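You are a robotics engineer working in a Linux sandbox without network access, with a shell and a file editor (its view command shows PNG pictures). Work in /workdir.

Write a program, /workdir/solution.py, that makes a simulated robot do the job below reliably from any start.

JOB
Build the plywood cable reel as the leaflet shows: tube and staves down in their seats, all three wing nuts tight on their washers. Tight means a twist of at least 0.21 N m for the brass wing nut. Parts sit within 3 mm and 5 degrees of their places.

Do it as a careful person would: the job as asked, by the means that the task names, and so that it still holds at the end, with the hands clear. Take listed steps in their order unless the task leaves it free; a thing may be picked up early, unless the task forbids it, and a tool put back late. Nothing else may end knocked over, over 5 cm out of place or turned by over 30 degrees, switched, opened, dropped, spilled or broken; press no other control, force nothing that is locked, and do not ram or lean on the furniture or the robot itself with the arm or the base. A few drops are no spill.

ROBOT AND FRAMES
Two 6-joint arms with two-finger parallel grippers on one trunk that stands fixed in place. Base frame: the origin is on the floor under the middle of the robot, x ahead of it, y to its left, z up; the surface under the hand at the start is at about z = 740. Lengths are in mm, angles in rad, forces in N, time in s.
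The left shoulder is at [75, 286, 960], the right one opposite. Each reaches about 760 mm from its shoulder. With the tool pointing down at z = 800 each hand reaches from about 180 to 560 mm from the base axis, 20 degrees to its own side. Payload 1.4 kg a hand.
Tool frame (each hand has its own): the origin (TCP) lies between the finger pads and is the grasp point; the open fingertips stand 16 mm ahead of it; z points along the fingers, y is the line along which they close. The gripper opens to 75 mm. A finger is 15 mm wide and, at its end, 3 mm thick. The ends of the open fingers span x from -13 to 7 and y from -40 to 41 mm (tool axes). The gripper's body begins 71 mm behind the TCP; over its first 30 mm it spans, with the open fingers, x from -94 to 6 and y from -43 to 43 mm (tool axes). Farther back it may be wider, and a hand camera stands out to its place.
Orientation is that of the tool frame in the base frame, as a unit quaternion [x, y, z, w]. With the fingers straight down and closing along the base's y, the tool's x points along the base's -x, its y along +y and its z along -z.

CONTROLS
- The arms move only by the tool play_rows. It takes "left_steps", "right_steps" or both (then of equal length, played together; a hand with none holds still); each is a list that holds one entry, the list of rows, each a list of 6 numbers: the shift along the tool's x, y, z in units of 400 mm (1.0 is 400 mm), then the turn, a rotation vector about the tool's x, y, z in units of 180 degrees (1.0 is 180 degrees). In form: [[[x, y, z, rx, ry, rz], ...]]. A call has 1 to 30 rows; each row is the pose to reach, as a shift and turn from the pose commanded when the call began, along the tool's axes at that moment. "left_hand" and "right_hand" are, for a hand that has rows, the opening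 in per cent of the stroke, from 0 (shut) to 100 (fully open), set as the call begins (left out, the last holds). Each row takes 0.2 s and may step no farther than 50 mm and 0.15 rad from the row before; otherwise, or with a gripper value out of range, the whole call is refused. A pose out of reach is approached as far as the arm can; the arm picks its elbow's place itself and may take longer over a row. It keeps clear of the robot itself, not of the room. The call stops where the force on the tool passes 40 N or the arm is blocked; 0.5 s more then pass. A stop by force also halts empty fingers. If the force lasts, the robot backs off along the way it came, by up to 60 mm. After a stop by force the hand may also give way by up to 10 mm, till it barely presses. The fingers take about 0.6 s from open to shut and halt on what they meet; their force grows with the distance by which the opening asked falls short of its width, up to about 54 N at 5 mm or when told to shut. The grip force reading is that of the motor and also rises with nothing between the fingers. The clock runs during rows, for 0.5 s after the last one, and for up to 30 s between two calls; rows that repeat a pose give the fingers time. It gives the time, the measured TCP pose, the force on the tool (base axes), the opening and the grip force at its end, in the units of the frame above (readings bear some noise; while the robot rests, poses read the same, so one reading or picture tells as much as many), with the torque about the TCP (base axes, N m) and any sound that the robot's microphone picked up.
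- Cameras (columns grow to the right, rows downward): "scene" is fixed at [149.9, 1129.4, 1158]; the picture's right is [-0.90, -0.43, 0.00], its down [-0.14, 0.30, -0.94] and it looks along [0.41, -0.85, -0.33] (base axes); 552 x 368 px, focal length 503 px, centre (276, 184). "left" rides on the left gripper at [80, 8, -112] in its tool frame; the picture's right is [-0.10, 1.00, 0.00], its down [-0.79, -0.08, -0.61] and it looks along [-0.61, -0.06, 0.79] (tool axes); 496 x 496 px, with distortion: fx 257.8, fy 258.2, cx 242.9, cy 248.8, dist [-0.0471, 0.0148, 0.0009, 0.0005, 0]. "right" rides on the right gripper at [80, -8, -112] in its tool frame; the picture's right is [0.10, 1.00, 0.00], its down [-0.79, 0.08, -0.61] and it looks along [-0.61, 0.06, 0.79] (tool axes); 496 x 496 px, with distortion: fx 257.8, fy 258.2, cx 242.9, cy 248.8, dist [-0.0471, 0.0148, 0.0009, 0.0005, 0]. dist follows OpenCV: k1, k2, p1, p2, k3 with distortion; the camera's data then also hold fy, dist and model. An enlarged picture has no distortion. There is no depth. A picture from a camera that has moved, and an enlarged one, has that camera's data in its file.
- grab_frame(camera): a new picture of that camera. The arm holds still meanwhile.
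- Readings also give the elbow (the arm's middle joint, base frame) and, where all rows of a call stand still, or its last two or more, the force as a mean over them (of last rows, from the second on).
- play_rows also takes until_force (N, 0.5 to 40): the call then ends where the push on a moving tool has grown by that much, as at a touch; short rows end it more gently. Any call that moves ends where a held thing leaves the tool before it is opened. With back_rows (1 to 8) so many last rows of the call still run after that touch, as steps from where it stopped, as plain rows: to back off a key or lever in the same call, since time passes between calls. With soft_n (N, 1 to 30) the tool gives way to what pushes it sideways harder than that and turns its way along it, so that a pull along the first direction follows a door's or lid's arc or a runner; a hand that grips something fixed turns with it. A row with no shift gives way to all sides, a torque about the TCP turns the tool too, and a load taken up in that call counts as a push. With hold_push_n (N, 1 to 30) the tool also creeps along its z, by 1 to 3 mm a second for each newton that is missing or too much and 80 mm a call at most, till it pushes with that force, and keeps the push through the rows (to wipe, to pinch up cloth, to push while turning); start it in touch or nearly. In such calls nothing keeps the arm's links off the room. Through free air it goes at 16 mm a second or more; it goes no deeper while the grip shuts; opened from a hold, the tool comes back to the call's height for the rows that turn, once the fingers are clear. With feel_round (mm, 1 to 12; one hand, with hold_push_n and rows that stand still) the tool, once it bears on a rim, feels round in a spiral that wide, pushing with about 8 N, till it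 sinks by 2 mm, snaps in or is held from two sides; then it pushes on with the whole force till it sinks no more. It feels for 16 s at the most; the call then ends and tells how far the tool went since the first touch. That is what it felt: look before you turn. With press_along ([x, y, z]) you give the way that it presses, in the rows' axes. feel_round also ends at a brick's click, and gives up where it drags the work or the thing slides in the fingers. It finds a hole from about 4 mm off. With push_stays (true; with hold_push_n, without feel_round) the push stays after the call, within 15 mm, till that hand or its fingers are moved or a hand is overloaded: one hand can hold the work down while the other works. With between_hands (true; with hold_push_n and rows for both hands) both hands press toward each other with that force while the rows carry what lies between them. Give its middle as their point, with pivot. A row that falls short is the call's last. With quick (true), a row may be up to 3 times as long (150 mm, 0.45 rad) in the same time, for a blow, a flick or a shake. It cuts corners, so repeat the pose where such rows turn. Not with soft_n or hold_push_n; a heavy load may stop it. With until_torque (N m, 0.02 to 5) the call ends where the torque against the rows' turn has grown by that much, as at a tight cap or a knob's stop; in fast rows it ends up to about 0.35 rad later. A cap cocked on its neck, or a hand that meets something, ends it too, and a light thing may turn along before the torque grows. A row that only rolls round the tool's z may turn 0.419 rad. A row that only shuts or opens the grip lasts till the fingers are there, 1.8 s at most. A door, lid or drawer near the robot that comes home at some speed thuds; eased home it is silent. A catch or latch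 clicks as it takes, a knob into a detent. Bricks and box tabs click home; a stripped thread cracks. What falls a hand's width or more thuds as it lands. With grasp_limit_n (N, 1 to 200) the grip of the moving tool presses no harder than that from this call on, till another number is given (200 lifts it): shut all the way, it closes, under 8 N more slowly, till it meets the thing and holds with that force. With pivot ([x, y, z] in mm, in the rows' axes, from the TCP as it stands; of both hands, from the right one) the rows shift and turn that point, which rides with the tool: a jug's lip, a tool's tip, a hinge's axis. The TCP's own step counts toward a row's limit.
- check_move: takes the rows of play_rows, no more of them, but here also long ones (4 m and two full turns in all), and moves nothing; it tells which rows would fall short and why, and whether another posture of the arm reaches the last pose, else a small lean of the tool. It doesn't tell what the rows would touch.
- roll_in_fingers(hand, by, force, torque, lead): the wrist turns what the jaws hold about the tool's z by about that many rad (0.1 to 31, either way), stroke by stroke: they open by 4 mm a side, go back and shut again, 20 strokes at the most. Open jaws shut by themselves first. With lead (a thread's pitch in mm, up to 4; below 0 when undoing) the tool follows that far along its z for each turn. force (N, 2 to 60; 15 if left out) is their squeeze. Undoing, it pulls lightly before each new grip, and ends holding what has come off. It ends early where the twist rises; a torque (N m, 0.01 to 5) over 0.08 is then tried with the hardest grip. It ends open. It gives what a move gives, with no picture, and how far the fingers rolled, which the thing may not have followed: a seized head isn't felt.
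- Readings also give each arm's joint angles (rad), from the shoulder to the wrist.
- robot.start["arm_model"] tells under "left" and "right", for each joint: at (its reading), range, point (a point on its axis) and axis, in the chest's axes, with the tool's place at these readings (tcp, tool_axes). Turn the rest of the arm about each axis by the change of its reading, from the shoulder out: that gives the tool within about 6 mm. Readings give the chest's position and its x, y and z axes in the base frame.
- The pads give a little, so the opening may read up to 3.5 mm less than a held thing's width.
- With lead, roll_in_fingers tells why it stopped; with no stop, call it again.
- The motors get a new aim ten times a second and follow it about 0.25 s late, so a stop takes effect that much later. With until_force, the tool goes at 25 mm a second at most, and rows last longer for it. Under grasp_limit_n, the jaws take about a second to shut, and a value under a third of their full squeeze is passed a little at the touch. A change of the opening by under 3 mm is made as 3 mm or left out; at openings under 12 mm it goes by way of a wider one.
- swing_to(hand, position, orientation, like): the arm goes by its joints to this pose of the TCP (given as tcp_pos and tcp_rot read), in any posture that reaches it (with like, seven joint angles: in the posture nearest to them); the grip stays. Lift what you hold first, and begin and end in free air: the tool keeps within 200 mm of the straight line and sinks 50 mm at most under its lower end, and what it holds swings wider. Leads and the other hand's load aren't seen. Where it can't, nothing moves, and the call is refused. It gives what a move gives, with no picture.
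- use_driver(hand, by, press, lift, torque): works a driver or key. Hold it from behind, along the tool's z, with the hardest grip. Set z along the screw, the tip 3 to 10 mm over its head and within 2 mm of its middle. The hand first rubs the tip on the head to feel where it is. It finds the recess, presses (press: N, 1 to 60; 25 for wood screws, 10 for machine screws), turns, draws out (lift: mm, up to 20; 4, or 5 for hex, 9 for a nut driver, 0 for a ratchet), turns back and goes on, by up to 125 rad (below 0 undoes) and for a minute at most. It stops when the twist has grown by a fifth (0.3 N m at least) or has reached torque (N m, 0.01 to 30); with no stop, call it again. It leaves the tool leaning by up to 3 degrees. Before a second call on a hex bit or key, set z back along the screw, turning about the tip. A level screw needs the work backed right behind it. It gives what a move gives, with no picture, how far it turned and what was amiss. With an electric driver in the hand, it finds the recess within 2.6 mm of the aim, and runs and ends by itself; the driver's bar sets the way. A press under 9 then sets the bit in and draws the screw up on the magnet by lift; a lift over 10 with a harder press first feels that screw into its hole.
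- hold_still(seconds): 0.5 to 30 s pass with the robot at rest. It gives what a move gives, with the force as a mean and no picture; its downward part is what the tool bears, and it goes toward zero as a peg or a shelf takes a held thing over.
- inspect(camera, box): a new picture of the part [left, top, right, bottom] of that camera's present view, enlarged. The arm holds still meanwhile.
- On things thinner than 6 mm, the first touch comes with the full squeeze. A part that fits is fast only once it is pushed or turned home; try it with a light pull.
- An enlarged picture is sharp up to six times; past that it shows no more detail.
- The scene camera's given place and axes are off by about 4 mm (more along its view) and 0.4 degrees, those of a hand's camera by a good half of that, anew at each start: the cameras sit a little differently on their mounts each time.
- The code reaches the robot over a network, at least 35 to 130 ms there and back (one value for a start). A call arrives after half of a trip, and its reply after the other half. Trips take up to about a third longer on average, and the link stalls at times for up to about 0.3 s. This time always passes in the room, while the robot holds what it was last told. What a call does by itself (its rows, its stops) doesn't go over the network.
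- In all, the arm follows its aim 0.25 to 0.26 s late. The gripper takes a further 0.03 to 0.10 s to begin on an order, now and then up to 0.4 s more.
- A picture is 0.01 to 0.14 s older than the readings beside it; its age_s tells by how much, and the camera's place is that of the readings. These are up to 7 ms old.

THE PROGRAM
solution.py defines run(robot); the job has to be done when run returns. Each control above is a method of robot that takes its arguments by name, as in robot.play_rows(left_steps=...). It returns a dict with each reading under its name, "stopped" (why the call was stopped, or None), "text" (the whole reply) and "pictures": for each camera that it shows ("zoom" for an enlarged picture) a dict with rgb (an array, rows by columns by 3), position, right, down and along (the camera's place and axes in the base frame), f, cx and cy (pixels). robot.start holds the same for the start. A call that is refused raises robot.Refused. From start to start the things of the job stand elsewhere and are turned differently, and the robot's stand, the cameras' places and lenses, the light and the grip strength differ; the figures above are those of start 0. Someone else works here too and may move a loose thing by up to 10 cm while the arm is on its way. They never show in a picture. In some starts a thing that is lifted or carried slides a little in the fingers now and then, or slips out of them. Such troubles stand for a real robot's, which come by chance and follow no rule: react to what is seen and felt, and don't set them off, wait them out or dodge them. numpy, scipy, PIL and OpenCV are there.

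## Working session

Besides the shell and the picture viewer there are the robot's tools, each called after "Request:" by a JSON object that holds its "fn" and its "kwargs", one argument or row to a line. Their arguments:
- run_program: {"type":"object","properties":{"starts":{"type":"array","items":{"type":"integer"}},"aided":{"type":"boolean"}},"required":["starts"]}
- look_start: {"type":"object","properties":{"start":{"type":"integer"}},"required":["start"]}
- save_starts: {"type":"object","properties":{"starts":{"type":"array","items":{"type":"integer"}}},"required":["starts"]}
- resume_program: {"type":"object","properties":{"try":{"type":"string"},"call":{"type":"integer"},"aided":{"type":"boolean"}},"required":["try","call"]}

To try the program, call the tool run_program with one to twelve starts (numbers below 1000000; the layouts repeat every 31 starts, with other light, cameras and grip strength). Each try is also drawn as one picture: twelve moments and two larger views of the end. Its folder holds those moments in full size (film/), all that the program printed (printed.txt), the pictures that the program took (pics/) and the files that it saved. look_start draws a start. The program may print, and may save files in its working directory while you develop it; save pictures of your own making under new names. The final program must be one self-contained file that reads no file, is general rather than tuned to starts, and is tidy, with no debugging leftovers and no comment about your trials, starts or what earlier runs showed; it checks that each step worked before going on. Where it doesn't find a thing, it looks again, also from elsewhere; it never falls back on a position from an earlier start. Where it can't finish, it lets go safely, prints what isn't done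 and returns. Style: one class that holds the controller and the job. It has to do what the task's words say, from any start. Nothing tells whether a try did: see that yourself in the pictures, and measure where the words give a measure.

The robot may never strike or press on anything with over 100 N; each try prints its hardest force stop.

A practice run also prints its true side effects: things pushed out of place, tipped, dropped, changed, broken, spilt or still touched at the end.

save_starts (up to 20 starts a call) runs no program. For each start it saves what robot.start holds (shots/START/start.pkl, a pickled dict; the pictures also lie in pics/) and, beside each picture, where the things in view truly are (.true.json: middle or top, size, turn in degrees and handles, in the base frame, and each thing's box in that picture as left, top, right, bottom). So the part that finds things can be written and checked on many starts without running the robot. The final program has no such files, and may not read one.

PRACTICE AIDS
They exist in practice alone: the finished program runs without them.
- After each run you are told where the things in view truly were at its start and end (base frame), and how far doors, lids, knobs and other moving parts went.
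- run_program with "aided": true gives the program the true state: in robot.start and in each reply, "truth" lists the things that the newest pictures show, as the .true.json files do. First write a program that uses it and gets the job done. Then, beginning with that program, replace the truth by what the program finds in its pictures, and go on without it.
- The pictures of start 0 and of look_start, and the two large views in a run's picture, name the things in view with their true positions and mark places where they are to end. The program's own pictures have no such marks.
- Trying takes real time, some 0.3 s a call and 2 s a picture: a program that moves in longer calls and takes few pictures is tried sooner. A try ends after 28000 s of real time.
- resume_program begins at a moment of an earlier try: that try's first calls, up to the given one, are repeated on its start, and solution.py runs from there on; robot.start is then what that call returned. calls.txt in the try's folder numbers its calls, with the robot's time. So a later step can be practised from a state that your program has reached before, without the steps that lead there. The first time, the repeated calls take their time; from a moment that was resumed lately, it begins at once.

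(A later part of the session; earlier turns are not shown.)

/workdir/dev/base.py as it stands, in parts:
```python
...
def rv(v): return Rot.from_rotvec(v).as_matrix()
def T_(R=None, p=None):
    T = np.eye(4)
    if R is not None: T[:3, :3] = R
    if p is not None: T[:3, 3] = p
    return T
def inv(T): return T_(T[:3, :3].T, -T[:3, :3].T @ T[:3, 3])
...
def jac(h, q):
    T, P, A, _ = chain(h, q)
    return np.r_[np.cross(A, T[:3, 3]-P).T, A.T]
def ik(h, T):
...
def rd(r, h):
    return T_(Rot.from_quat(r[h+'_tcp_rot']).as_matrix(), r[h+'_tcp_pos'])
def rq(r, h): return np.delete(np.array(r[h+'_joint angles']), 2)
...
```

Request:
{"fn": "run_program", "kwargs": {
  "starts": [4,5,6,7,10,13],
  "aided": true
}}

```text
start 4: the program ran to its end; ended at 16 s after 24 calls; force stops 0; side effects: none; picture: runs/005_start4/film.png
truly, at the start (base frame, mm): bottom flange with tie rods middle [521.0, 208.0, 820.0], turned -92.0 degrees; arbor tube middle [722.0, 321.0, 808.0], turned 149.0 degrees; drum stave middle [353.0, -242.0, 803.0], turned -174.0 degrees; drum stave middle [465.0, -264.0, 803.0], turned 21.0 degrees; drum stave middle [656.0, -222.0, 803.0], turned -33.0 degrees; top flange middle [556.0, 589.0, 768.0], turned 37.0 degrees; hub plate middle [613.0, -52.0, 748.0], turned -97.0 degrees; wide washer middle [482.0, 28.0, 757.0], turned -86.0 degrees; wide washer middle [485.0, -16.0, 757.0], turned -86.0 degrees; brass wing nut middle [324.0, 83.0, 745.0], turned -106.0 degrees; brass wing nut middle [566.0, -199.0, 745.0], turned -100.0 degrees; brass wing nut middle [337.0, -20.0, 745.0], turned -125.0 degrees; hardware board middle [450.0, -19.0, 748.0], turned -86.0 degrees
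truly, at the end (base frame, mm): bottom flange with tie rods middle [521.0, 208.0, 820.0], turned -92.0 degrees; arbor tube middle [722.0, 321.0, 808.0], turned 149.0 degrees; drum stave middle [353.0, -242.0, 803.0], turned -174.0 degrees; drum stave middle [465.0, -264.0, 803.0], turned 21.0 degrees; drum stave middle [656.0, -222.0, 803.0], turned -33.0 degrees; top flange middle [556.0, 589.0, 768.0], turned 37.0 degrees; hub plate middle [613.0, -52.0, 748.0], turned -97.0 degrees; wide washer middle [482.0, 28.0, 757.0], turned -86.0 degrees; wide washer middle [485.0, -16.0, 757.0], turned -86.0 degrees; wide washer middle [488.0, -60.0, 757.0], turned -86.0 degrees; brass wing nut middle [324.0, 83.0, 745.0], turned -106.0 degrees; brass wing nut middle [566.0, -199.0, 745.0], turned -100.0 degrees; brass wing nut middle [337.0, -20.0, 745.0], turned -125.0 degrees; hardware board middle [450.0, -19.0, 748.0], turned -86.0 degrees; flange rest middle [579.0, 558.0, 752.0], turned -76.0 degrees; leaflet middle [892.0, 160.0, 873.0], turned -82.0 degrees
start 1798475476.9667916
unreachable right [ 0.624  0.994  0.55   1.597  1.571 -0.   ]
unreachable left None
unreachable left [-0.528  1.157  0.439  1.547  1.571 -0.   ]
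end 1798475519.3871093 42.42031788825989

start 5: the program ran to its end; ended at 20 s after 25 calls; force stops 0; side effects: none; picture: runs/005_start5/film.png
truly, at the start (base frame, mm): bottom flange with tie rods middle [507.0, 196.0, 820.0], turned 92.0 degrees; arbor tube middle [617.0, 435.0, 808.0], turned 78.0 degrees; drum stave middle [399.0, -207.0, 803.0], turned 23.0 degrees; drum stave middle [488.0, -177.0, 803.0], turned 6.0 degrees; drum stave middle [615.0, -236.0, 803.0], turned 61.0 degrees; top flange middle [446.0, 535.0, 768.0], turned -91.0 degrees; hub plate middle [612.0, -39.0, 748.0], turned -94.0 degrees; wide washer middle [431.0, 12.0, 757.0], turned -92.0 degrees; wide washer middle [430.0, -32.0, 757.0], turned -92.0 degrees; wide washer middle [428.0, -76.0, 757.0], turned -92.0 degrees; brass wing nut middle [296.0, -185.0, 745.0], turned 68.0 degrees; brass wing nut middle [320.0, -227.0, 745.0], turned 176.0 degrees; brass wing nut middle [550.0, -132.0, 745.0], turned -138.0 degrees; hardware board middle [395.0, -30.0, 748.0], turned -92.0 degrees
truly, at the end (base frame, mm): bottom flange with tie rods middle [507.0, 196.0, 820.0], turned 92.0 degrees; arbor tube middle [617.0, 435.0, 808.0], turned 78.0 degrees; drum stave middle [399.0, -207.0, 803.0], turned 23.0 degrees; drum stave middle [488.0, -177.0, 803.0], turned 6.0 degrees; drum stave middle [615.0, -236.0, 803.0], turned 61.0 degrees; top flange middle [446.0, 535.0, 768.0], turned -91.0 degrees; hub plate middle [612.0, -39.0, 748.0], turned -94.0 degrees; wide washer middle [431.0, 12.0, 757.0], turned -92.0 degrees; wide washer middle [430.0, -32.0, 757.0], turned -92.0 degrees; wide washer middle [428.0, -76.0, 757.0], turned -92.0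 degrees; brass wing nut middle [296.0, -185.0, 745.0], turned 68.0 degrees; brass wing nut middle [320.0, -227.0, 745.0], turned 176.0 degrees; brass wing nut middle [550.0, -132.0, 745.0], turned -138.0 degrees; flange rest middle [446.0, 535.0, 752.0], turned -91.0 degrees; hardware board middle [395.0, -30.0, 748.0], turned -92.0 degrees
start 1798475480.5489461
end 1798475533.0402343 52.49128866195679

start 6: the program ran to its end; ended at 19 s after 25 calls; force stops 0; side effects: none; picture: runs/005_start6/film.png
truly, at the start (base frame, mm): bottom flange with tie rods middle [430.0, 224.0, 820.0], turned -87.0 degrees; arbor tube middle [607.0, 238.0, 808.0], turned -102.0 degrees; drum stave middle [293.0, -270.0, 803.0], turned -143.0 degrees; drum stave middle [386.0, -182.0, 803.0], turned 0.0 degrees; drum stave middle [564.0, -226.0, 803.0], turned 102.0 degrees; top flange middle [437.0, 551.0, 768.0], turned 79.0 degrees; hub plate middle [517.0, 5.0, 748.0], turned 178.0 degrees; wide washer middle [391.0, 12.0, 757.0], turned -94.0 degrees; wide washer middle [389.0, -32.0, 757.0], turned -94.0 degrees; wide washer middle [386.0, -76.0, 757.0], turned -94.0 degrees; brass wing nut middle [246.0, 22.0, 745.0], turned 11.0 degrees; brass wing nut middle [572.0, -122.0, 745.0], turned -46.0 degrees; brass wing nut middle [223.0, -126.0, 745.0], turned -115.0 degrees; hardware board middle [354.0, -30.0, 748.0], turned -94.0 degrees; flange rest middle [457.0, 496.0, 752.0], turned -79.0 degrees
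truly, at the end (base frame, mm): bottom flange with tie rods middle [430.0, 224.0, 820.0], turned -87.0 degrees; arbor tube middle [607.0, 238.0, 808.0], turned -102.0 degrees; drum stave middle [293.0, -270.0, 803.0], turned -143.0 degrees; drum stave middle [386.0, -182.0, 803.0], turned 0.0 degrees; drum stave middle [564.0, -226.0, 803.0], turned 102.0 degrees; top flange middle [437.0, 551.0, 768.0], turned 79.0 degrees; hub plate middle [517.0, 5.0, 748.0], turned 178.0 degrees; wide washer middle [391.0, 12.0, 757.0], turned -94.0 degrees; wide washer middle [389.0, -32.0, 757.0], turned -94.0 degrees; wide washer middle [386.0, -76.0, 757.0], turned -94.0 degrees; brass wing nut middle [572.0, -122.0, 745.0], turned -46.0 degrees; brass wing nut middle [223.0, -126.0, 745.0], turned -115.0 degrees; flange rest middle [457.0, 496.0, 752.0], turned -79.0 degrees; hardware board middle [354.0, -30.0, 748.0], turned -94.0 degrees
start 1798475477.9658153
end 1798475527.583489 49.617674112319946

start 7: the program ran to its end; ended at 19 s after 25 calls; force stops 0; side effects: none; picture: runs/005_start7/film.png
truly, at the start (base frame, mm): bottom flange with tie rods middle [491.0, 184.0, 820.0], turned -92.0 degrees; arbor tube middle [699.0, 236.0, 808.0], turned -97.0 degrees; drum stave middle [333.0, -247.0, 803.0], turned 111.0 degrees; drum stave middle [470.0, -277.0, 803.0], turned -13.0 degrees; drum stave middle [592.0, -280.0, 803.0], turned -20.0 degrees; top flange middle [437.0, 558.0, 767.0], turned -32.0 degrees; hub plate middle [616.0, -98.0, 748.0], turned 33.0 degrees; wide washer middle [404.0, -23.0, 757.0], turned -81.0 degrees; wide washer middle [411.0, -67.0, 757.0], turned -81.0 degrees; wide washer middle [417.0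, -110.0, 757.0], turned -81.0 degrees; brass wing nut middle [313.0, 192.0, 745.0], turned -100.0 degrees; brass wing nut middle [259.0, -135.0, 745.0], turned -36.0 degrees; brass wing nut middle [298.0, 128.0, 745.0], turned 178.0 degrees; hardware board middle [376.0, -72.0, 748.0], turned -81.0 degrees; flange rest middle [407.0, 492.0, 752.0], turned -96.0 degrees
truly, at the end (base frame, mm): bottom flange with tie rods middle [491.0, 184.0, 820.0], turned -92.0 degrees; arbor tube middle [699.0, 236.0, 808.0], turned -97.0 degrees; drum stave middle [333.0, -247.0, 803.0], turned 111.0 degrees; drum stave middle [470.0, -277.0, 803.0], turned -13.0 degrees; drum stave middle [592.0, -280.0, 803.0], turned -20.0 degrees; top flange middle [437.0, 558.0, 767.0], turned -32.0 degrees; hub plate middle [616.0, -98.0, 748.0], turned 33.0 degrees; wide washer middle [404.0, -23.0, 757.0], turned -81.0 degrees; wide washer middle [411.0, -67.0, 757.0], turned -81.0 degrees; wide washer middle [417.0, -110.0, 757.0], turned -81.0 degrees; brass wing nut middle [313.0, 192.0, 745.0], turned -100.0 degrees; brass wing nut middle [259.0, -135.0, 745.0], turned -36.0 degrees; brass wing nut middle [298.0, 128.0, 745.0], turned 178.0 degrees; flange rest middle [407.0, 492.0, 752.0], turned -96.0 degrees; hardware board middle [376.0, -72.0, 748.0], turned -81.0 degrees
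start 1798475517.6746266
end 1798475564.96479 47.29016351699829

start 10: the program ran to its end; ended at 20 s after 25 calls; force stops 0; side effects: none; picture: runs/005_start10/film.png
truly, at the start (base frame, mm): bottom flange with tie rods middle [525.0, 200.0, 820.0], turned -90.0 degrees; arbor tube middle [592.0, 414.0, 808.0], turned -176.0 degrees; drum stave middle [368.0, -210.0, 803.0], turned -173.0 degrees; drum stave middle [470.0, -192.0, 803.0], turned 0.0 degrees; drum stave middle [597.0, -268.0, 803.0], turned 122.0 degrees; top flange middle [400.0, 526.0, 768.0], turned 83.0 degrees; hub plate middle [716.0, -49.0, 748.0], turned 113.0 degrees; wide washer middle [449.0, 15.0, 757.0], turned -92.0 degrees; wide washer middle [448.0, -29.0, 757.0], turned -92.0 degrees; wide washer middle [446.0, -73.0, 757.0], turned -92.0 degrees; brass wing nut middle [358.0, -68.0, 753.0], turned 43.0 degrees; brass wing nut middle [346.0, 85.0, 745.0], turned -126.0 degrees; brass wing nut middle [566.0, -190.0, 745.0], turned 36.0 degrees; hardware board middle [413.0, -28.0, 748.0], turned -92.0 degrees
truly, at the end (base frame, mm): bottom flange with tie rods middle [525.0, 200.0, 820.0], turned -90.0 degrees; arbor tube middle [592.0, 414.0, 808.0], turned -176.0 degrees; drum stave middle [368.0, -210.0, 803.0], turned -173.0 degrees; drum stave middle [470.0, -192.0, 803.0], turned 0.0 degrees; drum stave middle [597.0, -268.0, 803.0], turned 122.0 degrees; top flange middle [400.0, 526.0, 768.0], turned 83.0 degrees; hub plate middle [716.0, -49.0, 748.0], turned 113.0 degrees; wide washer middle [449.0, 15.0, 757.0], turned -92.0 degrees; wide washer middle [448.0, -29.0, 757.0], turned -92.0 degrees; wide washer middle [446.0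, -73.0, 757.0], turned -92.0 degrees; brass wing nut middle [358.0, -68.0, 753.0], turned 43.0 degrees; brass wing nut middle [346.0, 85.0, 745.0], turned -126.0 degrees; brass wing nut middle [566.0, -190.0, 745.0], turned 36.0 degrees; hardware board middle [413.0, -28.0, 748.0], turned -92.0 degrees
start 1798475519.038495
unreachable left [ 0.21   0.837  0.781  1.524  1.571 -0.002]
unreachable left [ 0.21   0.837  0.781  1.524  1.571 -0.002]
end 1798475569.6052403 50.56674575805664

start 13: the program ran to its end; ended at 18 s after 25 calls; force stops 0; side effects: none; picture: runs/005_start13/film.png
truly, at the start (base frame, mm): bottom flange with tie rods middle [491.0, 210.0, 820.0], turned 86.0 degrees; arbor tube middle [643.0, 414.0, 808.0], turned -153.0 degrees; drum stave middle [249.0, -194.0, 803.0], turned -13.0 degrees; drum stave middle [435.0, -190.0, 803.0], turned 59.0 degrees; drum stave middle [582.0, -193.0, 803.0], turned 60.0 degrees; top flange middle [383.0, 517.0, 768.0], turned -96.0 degrees; hub plate middle [572.0, -22.0, 748.0], turned -91.0 degrees; wide washer middle [360.0, 11.0, 757.0], turned -87.0 degrees; wide washer middle [362.0, -33.0, 757.0], turned -87.0 degrees; wide washer middle [365.0, -77.0, 757.0], turned -87.0 degrees; brass wing nut middle [295.0, 99.0, 745.0], turned 161.0 degrees; brass wing nut middle [321.0, -260.0, 745.0], turned -31.0 degrees; brass wing nut middle [264.0, 211.0, 745.0], turned -105.0 degrees; hardware board middle [328.0, -35.0, 748.0], turned -87.0 degrees
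truly, at the end (base frame, mm): bottom flange with tie rods middle [491.0, 210.0, 820.0], turned 86.0 degrees; arbor tube middle [643.0, 414.0, 808.0], turned -153.0 degrees; drum stave middle [249.0, -194.0, 803.0], turned -13.0 degrees; drum stave middle [435.0, -190.0, 803.0], turned 59.0 degrees; drum stave middle [582.0, -193.0, 803.0], turned 60.0 degrees; top flange middle [383.0, 517.0, 768.0], turned -96.0 degrees; hub plate middle [572.0, -22.0, 748.0], turned -91.0 degrees; wide washer middle [360.0, 11.0, 757.0], turned -87.0 degrees; wide washer middle [362.0, -33.0, 757.0], turned -87.0 degrees; wide washer middle [365.0, -77.0, 757.0], turned -87.0 degrees; brass wing nut middle [295.0, 99.0, 745.0], turned 161.0 degrees; brass wing nut middle [321.0, -260.0, 745.0], turned -31.0 degrees; brass wing nut middle [264.0, 211.0, 745.0], turned -105.0 degrees; flange rest middle [383.0, 517.0, 752.0], turned -96.0 degrees; hardware board middle [328.0, -35.0, 748.0], turned -87.0 degrees
start 1798475477.7625625
end 1798475525.1704154 47.40785312652588
```

```bash
cd /workdir; ls runs; for d in runs/*; do grep -h -E '^(start|end)' $d/printed.txt; done
```

```text
003_start4
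004_start4
005_start10
005_start13
005_start4
005_start5
005_start6
005_start7
start 1798475519.038495
end 1798475569.6052403 50.56674575805664
start 1798475477.7625625
end 1798475525.1704154 47.40785312652588
start 1798475476.9667916
end 1798475519.3871093 42.42031788825989
start 1798475480.5489461
end 1798475533.0402343 52.49128866195679
start 1798475477.9658153
end 1798475527.583489 49.617674112319946
start 1798475517.6746266
end 1798475564.96479 47.29016351699829
```

```bash
cd /workdir; cat > dev/mont.py <<'EOF'
import sys,cv2,numpy as np,os
def mont(ims,cols=3,out='/workdir/v/a.png',size=None,labels=None):
    L=[]
    for i,im in enumerate(ims):
        lab=labels[i] if labels else None
        if isinstance(im,str):
            lab=lab or (im.split('/')[-3][-7:]+' '+os.path.basename(im)[:-4] if im.count('/')>1 else im); im=cv2.imread(im)
        else: im=np.ascontiguousarray(im[:,:,::-1]) if im.ndim==3 else cv2.cvtColor(im,cv2.COLOR_GRAY2BGR)
        if size: im=cv2.resize(im,None,fx=size/im.shape[1],fy=size/im.shape[1],interpolation=cv2.INTER_AREA if size<im.shape[1] else cv2.INTER_CUBIC)
        if lab: cv2.putText(im,str(lab),(4,14),0,0.45,(0,255,255),1)
        L.append(im)
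    H=max(i.shape[0] for i in L);W=max(i.shape[1] for i in L)
    cols=min(cols,len(L));rows=-(-len(L)//cols)
    g=np.zeros((rows*H,cols*W,3),np.uint8)
    for i,im in enumerate(L): g[i//cols*H:i//cols*H+im.shape[0],i%cols*W:i%cols*W+im.shape[1]]=im
    cv2.imwrite(out,g)
if __name__=='__main__':
    mont(sys.argv[3:],int(sys.argv[1]),size=int(sys.argv[2]) or None)
EOF
ls runs/005_start6 runs/005_start6/pics; python3 dev/mont.py 3 0 $(ls runs/005_start6/pics/*.png | grep -v 000_) runs/005_start7/pics/02[35]*.png
```

```text
runs/005_start6:
calls.txt
film
film.png
log.pkl
pics
printed.txt
solution.py

runs/005_start6/pics:
000_left.json
000_left.png
000_right.json
000_right.png
000_scene.json
000_scene.png
002_left.json
002_left.png
003_right.json
003_right.png
004_zoom.json
004_zoom.png
005_zoom.json
005_zoom.png
026_left.json
026_left.png
027_right.json
027_right.png
028_zoom.json
028_zoom.png[ WARN:0@0.069] global loadsave.cpp:275 findDecoder imread_('runs/005_start7/pics/02[35]*.png'): can't open/read file: check file path/integrity
Traceback (most recent call last):
  File "/workdir/dev/mont.py", line 18, in <module>
    mont(sys.argv[3:],int(sys.argv[1]),size=int(sys.argv[2]) or None)
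    ~~~~^^^^^^^^^^^^^^^^^^^^^^^^^^^^^^^^^^^^^^^^^^^^^^^^^^^^^^^^^^^^^
  File "/workdir/dev/mont.py", line 12, in mont
    H=max(i.shape[0] for i in L);W=max(i.shape[1] for i in L)
  File "/workdir/dev/mont.py", line 12, in <genexpr>
    H=max(i.shape[0] for i in L);W=max(i.shape[1] for i in L)
          ^^^^^^^
AttributeError: 'NoneType' object has no attribute 'shape'
```

View /workdir/v/a.png

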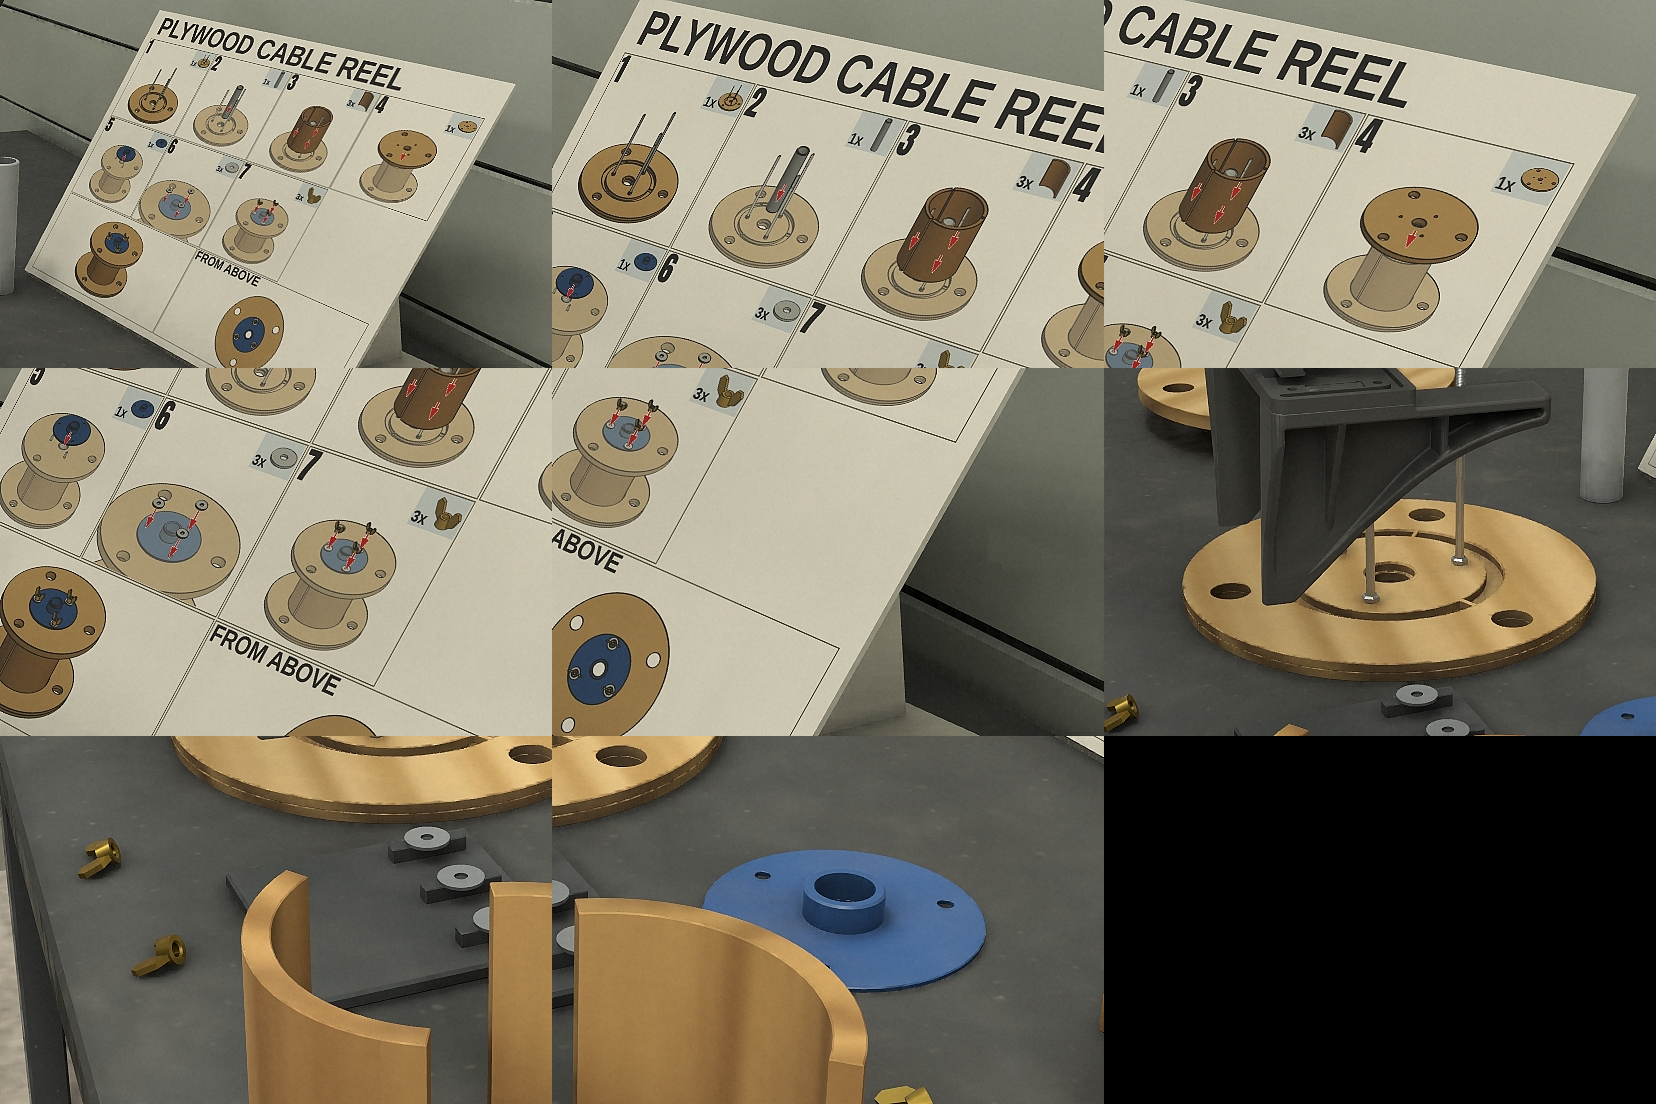

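```bash
cd /workdir; python3 dev/mont.py 3 0 $(ls runs/005_start6/pics/*.png | grep -v 000_) $(ls runs/005_start7/pics/02*.png | grep -v right); cat runs/005_start6/calls.txt | tr '\n' ';'
```

```text
1 1.9 s play_rows;2 2.0 s grab_frame;3 2.1 s grab_frame;4 2.4 s inspect;5 2.4 s inspect;6 3.2 s play_rows;7 4.0 s play_rows;8 4.8 s play_rows;9 5.7 s play_rows;10 6.5 s play_rows;11 7.3 s play_rows;12 8.2 s play_rows;13 9.0 s play_rows;14 9.8 s play_rows;15 10.6 s play_rows;16 11.4 s play_rows;17 12.2 s play_rows;18 13.0 s play_rows;19 13.8 s play_rows;20 15.4 s hold_still;21 17.2 s play_rows;22 18.2 s play_rows;23 18.3 s grab_frame;24 18.4 s grab_frame;25 18.5 s inspect;
```

View /workdir/v/a.png

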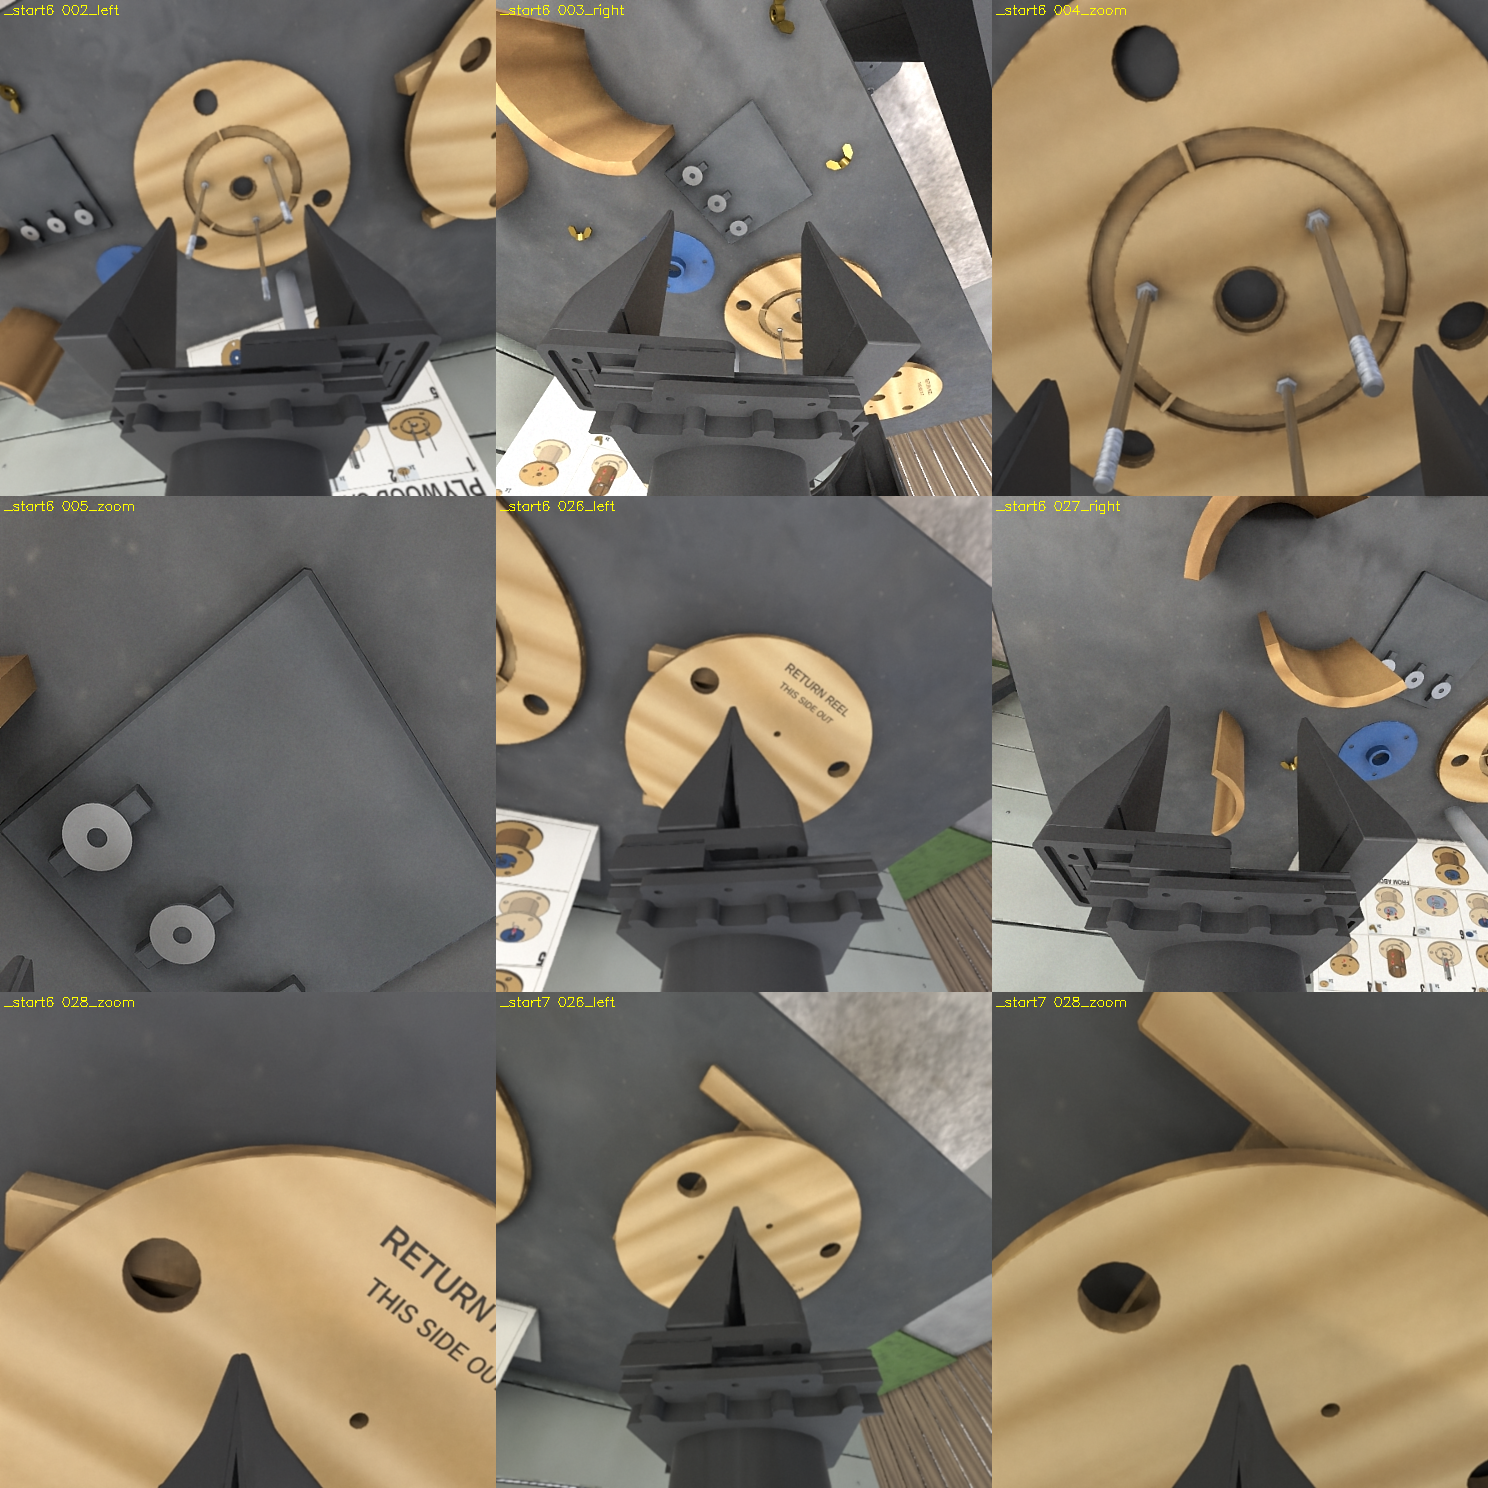

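```bash
cd /workdir; cat > dev/an1.py <<'EOF'
import sys; sys.path.insert(0,'/workdir/dev')
from base import *
np.set_printoptions(precision=1,suppress=True,linewidth=220,floatmode='fixed')
for run,h in ((sys.argv[1],'left'),(sys.argv[1],'right'),(sys.argv[2],'left')):
    L=pickle.load(open(f'runs/{run}/log.pkl','rb')); print(run,h)
    pq=None
    for e in L:
        if e['name'] not in('play_rows','hold_still'): continue
        r=e['r']; qc=ik(h,e['cmd'][h]); q=rq(r,h)
        f=np.r_[r[h+'_ft_force'],np.array(r[h+'_ft_torque'])*1000]
        tau=jac(h,q).T@f/1000
        print(e['n'],'dq',((q-pq)*1000).round().astype(int) if pq is not None else '','err',(qc-q)*1000,'dp',rd(r,h)[:3,3]-e['cmd'][h][:3,3],'tau',tau*10)
        pq=q
EOF
python3 dev/an1.py 005_start6 005_start7
```

```text
005_start6 left
1 dq  err [ -6.4  -4.1  13.2 -12.5 -10.2 -19.0] dp [ 0.4 -1.3  1.9] tau [  1.3  -6.6 -13.7  -7.1  -0.3   1.1]
6 dq [ -1   0   3  -5  -3 -14] err [-6.5  3.6 -0.3 -4.7 -7.2 -6.1] dp [-0.9 -0.6  1.0] tau [ 1.8 -1.5 -1.1  0.4 -1.0  1.2]
7 dq [ 0  0 -2  0  0  0] err [-7.6 11.3 -8.8 -1.8 -7.2 -7.2] dp [-2.9 -0.5  0.9] tau [ 0.8  1.8  8.0  6.5 -0.5  0.8]
8 dq [-4  2 -3  0  0 -2] err [ -4.7  17.0 -16.5   1.1  -7.2  -6.3] dp [-4.1 -0.1  1.5] tau [ 4.1  8.9 26.9 18.7 -2.3  1.6]
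9 dq [ 0  0 -2  0  0  0] err [-3.6  9.3 -3.8 -1.8 -7.2 -5.2] dp [-1.5  0.1  1.8] tau [ 1.3  0.9  6.4  5.5 -0.1  0.8]
10 dq [0 0 0 0 0 0] err [-2.5  1.6  6.7 -4.7 -7.2 -4.1] dp [0.6 0.1 1.9] tau [ 4.9 -5.8 -8.8 -3.4 -2.3  1.1]
11 dq [0 0 4 0 0 0] err [-1.4 -6.1 13.2 -7.5 -7.2 -3.0] dp [2.0 0.2 1.4] tau [  0.9  -7.1 -15.0  -8.1   0.4   0.6]
12 dq [ 0 -2  1  0  0  0] err [-6.8 -5.6 14.3 -8.0 -7.2 -8.4] dp [ 1.2 -1.6  1.2] tau [  1.4  -6.9 -15.5  -9.1  -0.1   0.6]
13 dq [-5  0  6 -2  0 -5] err [-7.3 -7.1 10.3 -6.6 -7.2 -8.9] dp [ 0.9 -1.5  0.1] tau [  3.6  -7.4 -18.5 -11.0  -1.8   1.4]
14 dq [0 0 0 0 0 0] err [-1.8 -5.6  8.3 -6.0 -7.2 -3.4] dp [0.9 0.3 0.1] tau [  2.0  -5.5 -11.7  -6.5  -0.4   0.1]
15 dq [2 0 0 0 0 0] err [ 1.6 -4.1  6.2 -5.5 -7.2  2.0] dp [ 0.7  1.7 -0.1] tau [ 2.3  0.1 -6.9 -6.6 -0.2  0.1]
16 dq [ 0  0  5 -5  0  0] err [ 1.6 -3.3  8.1 -8.2 -7.2  2.0] dp [0.5 1.6 0.7] tau [  2.5  -7.8 -16.4  -9.1  -0.7  -0.1]
17 dq [ 1  0  3 -7  0  0] err [ 0.6 -2.5 12.0 -8.9 -7.2  2.0] dp [0.9 1.4 1.6] tau [  0.4  -5.6 -15.4  -9.8   0.5  -0.1]
18 dq [ 0  0  2 -2  0  0] err [ 0.6 -3.3  3.1  0.8 -7.2  2.0] dp [ 0.9  1.3 -0.6] tau [-1.4 -1.5 -7.2 -5.6  1.5 -0.4]
19 dq [-1  0  0  2  0  0] err [ 1.6 -4.1 -3.8  6.5 -7.2  2.0] dp [ 0.7  1.8 -2.5] tau [-1.5  1.8 -0.9 -2.5  1.4 -0.2]
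20 dq [0 0 0 0 0 0] err [ 1.6 -4.1 -3.8  6.5 -7.2  2.0] dp [ 0.8  1.8 -2.5] tau [ 0.3  1.5  0.9 -0.6  0.9 -0.3]
21 dq [-789   11  -70   59    3   -5] err [  0.6   2.1 -16.9  13.4 -10.2   7.0] dp [-1.9  1.3 -3.3] tau [-7.6  8.9 17.9  9.9  3.4 -1.1]
22 dq [  -4  122  115 -221    0    0] err [  4.6   7.1   6.8 -31.3 -10.2   7.0] dp [-5.6  0.1  5.4] tau [ 0.6 -4.8 -4.2  0.1  0.4  0.1]
005_start6 right
1 dq  err [  5.9  11.9 -14.3 -15.0   8.8 -23.0] dp [-5.6 -4.0  1.8] tau [-3.2  8.7 22.0 15.9  0.3  0.6]
6 dq [  0   3 -16  -1   0 -18] err [ -0.8  21.4 -17.3  -7.4   8.8 -11.7] dp [-5.6 -2.2  4.0] tau [ 0.2  9.3 23.4 16.9 -1.1  1.0]
7 dq [ -4  11 -15   0   0  -7] err [ -3.4  23.0 -21.8  -0.6   8.8 -11.2] dp [-5.7 -0.8  3.5] tau [ 2.2  7.5 23.5 18.0 -2.0  1.4]
8 dq [ -2  12 -21   1   0  -7] err [ -7.8  23.9 -20.8   5.5   8.8 -10.7] dp [-5.6  1.9  3.7] tau [ 1.4  7.2 23.6 18.3 -2.0  1.0]
9 dq [ 2  0  0 -1  0  0] err [-3.4 11.0 -0.8 -0.6  8.8 -4.2] dp [-1.8  2.3  3.9] tau [ 1.2 -0.1  3.5  3.3 -1.3  0.3]
10 dq [4 0 5 0 0 0] err [-0.8 -1.6 13.7 -7.4  8.8  2.3] dp [0.3 2.3 2.9] tau [  2.4  -8.6 -15.1  -8.7  -1.6   0.1]
11 dq [ 1 -2 23 -2  0  2] err [  4.9 -12.1   9.7 -12.0   8.8   7.0] dp [ 0.2 -0.8 -1.5] tau [  1.6  -6.8 -19.2 -14.0  -1.2  -0.2]
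12 dq [ 6  0  0 -2  0  2] err [ 6.1 -0.7 -7.8 -4.0  8.8 12.3] dp [-1.2 -2.9 -1.9] tau [-0.4  5.0  3.0 -0.8 -0.4 -0.7]
13 dq [ 8  2 -7  0  0  7] err [  5.3   9.0 -18.7   2.3   8.8  12.4] dp [-2.0 -3.2 -0.5] tau [-0.9  8.8 17.5 11.1  0.5 -1.1]
14 dq [-2 -2  0  0  0  0] err [ 0.1 -0.7 -0.8 -4.0  8.8  5.3] dp [-1.4  0.4 -0.2] tau [-1.3  1.4 -0.5 -1.1 -0.3 -0.0]
15 dq [-5  0  7 -2  0  0] err [ -2.1 -12.1   9.7  -8.0   8.8  -2.0] dp [-1.7  1.9 -2.0] tau [  2.8  -7.7 -16.7 -10.6  -2.0   0.6]
16 dq [  0   0  12 -12   0   0] err [ -2.1 -10.7  11.5 -11.2   8.8  -2.0] dp [-2.1  1.6 -0.9] tau [  2.9  -7.6 -19.6 -13.9  -2.1   0.6]
17 dq [  2   0  16 -14   0   0] err [ -4.1  -9.1   9.0 -12.3   8.8  -2.0] dp [-2.6  1.4 -0.5] tau [  3.5  -4.6 -14.4 -10.9  -2.7   0.9]
18 dq [-2  0  0  0  0  0] err [ -2.1 -10.7  -4.5   2.8   8.8  -2.0] dp [-2.4  1.5 -4.5] tau [ 0.6  1.9 -5.4 -7.2 -0.5  0.1]
19 dq [0 0 0 7 0 0] err [ -2.1 -12.1 -18.3  11.0   8.8  -2.0] dp [-3.3  0.3 -8.3] tau [ 0.9  8.6 11.8  4.8 -1.0  0.1]
20 dq [ 0  0 -2  2  0  0] err [ -2.1 -12.1 -16.3   9.0   8.8  -2.0] dp [-3.6  0.1 -8.0] tau [ 1.2  9.7  9.8  2.1 -0.9  0.5]
21 dq [-619 -105   24   59   14    1] err [  1.5 -20.1   6.8  15.9  -5.2  -3.0] dp [ 5.6 -0.8 -5.8] tau [  0.1  -7.0 -23.3 -18.1  -0.9   0.5]
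22 dq [-2  0  0  4  0  0] err [  3.5 -20.1   6.8  11.9  -5.2  -3.0] dp [ 4.6 -1.1 -5.8] tau [ -1.7  -3.9 -19.2 -16.3   0.9   0.5]
005_start7 left
1 dq  err [ -2.1  16.0 -16.2  -6.2  -9.2 -33.0] dp [-5.0  0.5  2.5] tau [-3.8 11.4 26.0 20.5  1.1  0.6]
6 dq [ -3   7 -20   0  -4 -28] err [ -0.3  18.6 -11.9  -0.1  -5.2  -6.2] dp [-2.1  0.8  4.3] tau [ 0.6 12.0 26.6 20.3  0.7  0.9]
7 dq [  0   7 -13   2   0   0] err [ -1.5  21.3 -14.9   4.2  -5.2  -7.4] dp [-2.0  0.3  4.2] tau [-2.1 10.7 27.0 21.9  1.3  0.4]
8 dq [  0  12 -19   5   0  -2] err [ -2.7  19.2 -12.2   5.6  -5.2  -6.6] dp [-1.1  0.2  4.0] tau [-0.1 10.5 28.8 24.4  0.1  0.8]
9 dq [0 0 0 0 0 0] err [-1.5  9.3  4.1 -0.8 -5.2 -5.4] dp [0.7 0.1 4.2] tau [0.4 0.2 6.1 6.6 0.5 1.0]
10 dq [0 0 2 0 0 0] err [-0.3 -0.4 18.1 -7.1 -5.2 -4.2] dp [ 2.3 -0.1  4.0] tau [ -1.9 -10.6 -13.6  -7.2   1.1   0.9]
11 dq [ 0 -1 16  0  0  0] err [  0.9  -9.0  17.8 -13.2  -5.2  -3.0] dp [1.2 0.6 0.6] tau [ -1.6  -8.8 -18.4 -13.6   1.1   0.1]
12 dq [-2  0  1  0  0 -1] err [ -1.6 -11.6  20.9 -14.8  -5.2  -6.5] dp [ 1.1 -0.6  0.7] tau [  0.4  -6.7 -16.7 -13.4   0.0   0.7]
13 dq [ 0  0  6 -4  0 -4] err [ -6.1 -14.1  19.0 -12.3  -5.2  -7.0] dp [ 0.3 -2.0 -0.6] tau [  3.8 -10.8 -20.2 -13.9  -1.2   1.1]
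14 dq [-2  0  0  2  0 -1] err [  0.4 -11.6  14.9 -12.8  -5.2  -1.5] dp [ 0.4  0.8 -0.7] tau [-0.8 -3.8 -5.9 -3.4  0.3  0.5]
15 dq [4 0 0 0 0 0] err [  0.9  -9.0  10.8 -11.2  -5.2   3.0] dp [ 0.1  1.5 -0.7] tau [-2.8  1.1  0.5  0.0  1.9 -0.4]
16 dq [ 0  0  0 -3  0  0] err [  0.9  -9.6  19.6 -16.4  -5.2   3.0] dp [0.9 1.1 1.0] tau [  0.9 -11.4 -15.8  -8.9   0.5  -0.1]
17 dq [ 0  0  1 -7  0  1] err [  0.9 -10.0  27.2 -17.6  -5.2   2.0] dp [1.8 0.3 2.3] tau [ -0.9 -10.9 -16.6  -9.7   0.6  -0.3]
18 dq [0 0 0 0 0 0] err [ 0.9 -9.6 18.6 -9.4 -5.2  2.0] dp [1.8 0.3 0.2] tau [-0.2 -5.8 -9.0 -5.6  0.4  0.2]
19 dq [ 0  0  0  1  0 -1] err [ 0.9 -9.0  9.8 -2.2 -5.2  3.0] dp [ 1.6  0.4 -1.7] tau [ 0.9 -4.9 -3.7 -0.7  0.2 -0.3]
20 dq [0 0 0 0 0 0] err [ 0.9 -9.0  9.8 -2.2 -5.2  3.0] dp [ 1.6  0.4 -1.7] tau [-3.8 -1.8 -6.0 -5.3  2.2 -0.7]
21 dq [-859 -250  346  -75    5    8] err [ -3.1 -20.1  -0.7  -1.5 -10.2  -5.0] dp [-1.0  0.3 -6.0] tau [ -1.4  -5.1 -19.7 -14.8   0.8  -0.3]
22 dq [  -5   98  127 -232   -3   -3] err [  1.9   7.7  10.6 -33.7  -7.2  -2.0] dp [-4.6 -1.3  5.8] tau [-2.2 -3.9 -3.7 -0.1  1.7 -0.7]
```

```bash
cd /workdir
cat > dev/vis.py <<'EOF'
import cv2, json, glob, os
from base import *
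class View:
    def __init__(s, p):
        s.rgb = p['rgb']; s.f = p['f']; s.c = np.array([p['cx'], p['cy']])
        s.fy = p.get('fy', s.f); s.dist = np.array(p['dist']) if 'dist' in p else None
        R = np.array([p['right'], p['down'], p['along']]).T
        s.T = T_(Rot.from_matrix(R).as_matrix(), p['position'])
        if s.dist is not None:
            K = np.array([[s.f, 0, s.c[0]], [0, s.fy, s.c[1]], [0, 0, 1]])
            s.rgb = cv2.undistort(s.rgb, K, s.dist, None, np.array([[s.f, 0, s.c[0]], [0, s.f, s.c[1]], [0, 0, 1]]))
        s.im = cv2.GaussianBlur(s.rgb.astype(np.float32), (0, 0), 0.7)
    def px(s, Pc): return Pc[..., :2]/Pc[..., 2:]*s.f + s.c
    def ray(s, uv):
        uv = np.asarray(uv, float); return np.concatenate([(uv-s.c)/s.f, np.ones(uv.shape[:-1]+(1,))], -1)
def load(f):
    p = json.load(open(f[:-4]+'.json')); p['rgb'] = cv2.imread(f)[:, :, ::-1].copy(); return View(p)
def ap(T, P): return P @ T[:3, :3].T + T[:3, 3]
def circle(c, r, n=48, a0=0, a1=2*np.pi):
    a = a0 + (np.arange(n)+.5)/n*(a1-a0); e = np.c_[np.cos(a), np.sin(a), 0*a]
    return np.array(c, float) + r*e, e
def twist(x): return T_(rv(x[3:]), x[:3])
def find_edges(v, Pc, Nc, Tc, rng, pol=1):
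    """Pc points, Nc direction toward the dark side, Tc tangent (camera frame)"""
    u = v.px(Pc); t = v.px(Pc+Tc*.01)-u; n = np.c_[t[:, 1], -t[:, 0]]; n /= np.linalg.norm(n, axis=1)[:, None]+1e-12
    n *= np.sign(((v.px(Pc+Nc*.01)-u)*n).sum(1))[:, None]
    k = np.arange(-rng-1, rng+1.01, .5); S = (u[:, None]+k[None, :, None]*n[:, None]).astype(np.float32)
    I = cv2.remap(v.im, S[..., 0], S[..., 1], cv2.INTER_LINEAR, borderMode=cv2.BORDER_REPLICATE)[..., 0]
    G = (I[:, :-2]-I[:, 2:])*pol; k = k[1:-1]
    W = G*np.exp(-.5*(k/rng)**2); W[:, [0, -1]] = 0
    j = np.clip(W.argmax(1), 1, len(k)-2); i = np.arange(len(u))
    a, b, c = G[i, j-1], G[i, j], G[i, j+1]
    off = k[j] + .5*np.clip(.5*(a-c)/np.minimum(a-2*b+c, -1e-6), -1, 1)
    H, Wd = v.im.shape[:2]
    good = (b > 4) & (b >= a) & (b >= c) & (u[:, 0] > 3) & (u[:, 1] > 3) & (u[:, 0] < Wd-4) & (u[:, 1] < H-4) & (Pc[:, 2] > 20)
    return u+off[:, None]*n, n, good, b
EOF
cat > dev/g1.py <<'EOF'
import sys; sys.path.insert(0,'/workdir/dev')
from vis import *
from mont import mont
from scipy.optimize import least_squares
# rectify the flange top from hand-picked hole centres
v=load('runs/005_start6/pics/002_left.png'); z=load('runs/005_start6/pics/004_zoom.png')
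T0=inv(v.T)@T_(rv([0,0,np.radians(-87)]),[430,224,758])
def model(g):
    out=[]
    P,e=circle([0,0,0],134,120); out.append((P,e,e))
    for k in range(3):
        a=g[2]+k*2*np.pi/3; P,e=circle([g[0]*np.cos(a),g[0]*np.sin(a),0],g[1],24); out.append((P,-e,e))
    for r,sg in((g[3],-1),(g[4],1),(g[5],-1)):
        P,e=circle([0,0,0],r,60); out.append((P,sg*e,e))
    P,N,E=[np.vstack(x) for x in zip(*out)]
    return P,N,np.cross(E,[0,0,1])
uv=np.array([[205,101],[321,198],[199,242],[243,187]]); r=v.ray(uv); Ti=inv(T0); d=r@Ti[:3,:3].T; W=Ti[:3,3]-d*(Ti[2,3]/d[:,2:]); print(W, np.linalg.norm(W-W[3],axis=1), np.degrees(np.arctan2(*(W-W[3]).T[1::-1])))
a0=np.arctan2(*(W[0]-W[3])[1::-1]); T=T0@T_(p=W[3]*[1,1,0])
g=np.array([100,14,a0,73,61,17.])
for rng in(8,6,4,3,2,2):
    P,N,Tt=model(g); obs=[find_edges(w,ap(T,P),N@T[:3,:3].T,Tt@T[:3,:3].T,rng*w.f/250) for w in(v,z)]
    def res(x):
        P=model(np.r_[x[5:]])[0]; Tn=T@twist(np.r_[x[:5],0])
        return np.concatenate([(((w.px(ap(Tn,P))-u)*n).sum(1))[ok_] for w,(u,n,ok_,b) in zip((v,z),obs)])
    s=least_squares(res,np.r_[np.zeros(5),g],loss='cauchy',f_scale=.5); g=s.x[5:]; T=T@twist(np.r_[s.x[:5],0]); print(g,np.degrees(g[2]),np.median(abs(s.fun)))
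Tw=v.T@T; print(Tw[:3,3],np.degrees(Rot.from_matrix(Tw[:3,:3]).as_euler('xyz')))
im=cv2.resize(z.rgb,None,fx=2,fy=2)
for u in z.px(ap(T,model(g)[0])): cv2.circle(im,tuple(int(x) for x in (u*2+.5)),1,(255,0,0),-1)
mont([im])
EOF
python3 dev/g1.py
```

```text
[[   7.953 -108.033    0.   ]
 [ -86.032   41.435    0.   ]
 [  90.939   50.997    0.   ]
 [   2.955   -6.768    0.   ]] [101.388 101.204 105.251   0.   ] [-87.175 151.556  33.286   0.   ]
[105.045  12.583  -1.527  74.747  62.809  16.736] -87.46956187279106 0.5285507856352532
[104.782  12.772  -1.525  74.74   62.667  16.771] -87.3717580613529 0.4729183318467603
[104.758  12.78   -1.525  74.706  62.678  16.718] -87.3535229213646 0.459547676784907
[104.734  12.782  -1.524  74.684  62.659  16.727] -87.34001058140699 0.4850424448742575
[104.783  12.787  -1.524  74.727  62.728  16.761] -87.2959385529806 0.4083317450723716
[104.786  12.779  -1.524  74.707  62.739  16.77 ] -87.30020877028 0.42688189567260476
[426.111 220.018 753.556] [  0.748  -1.901 -87.011]
```

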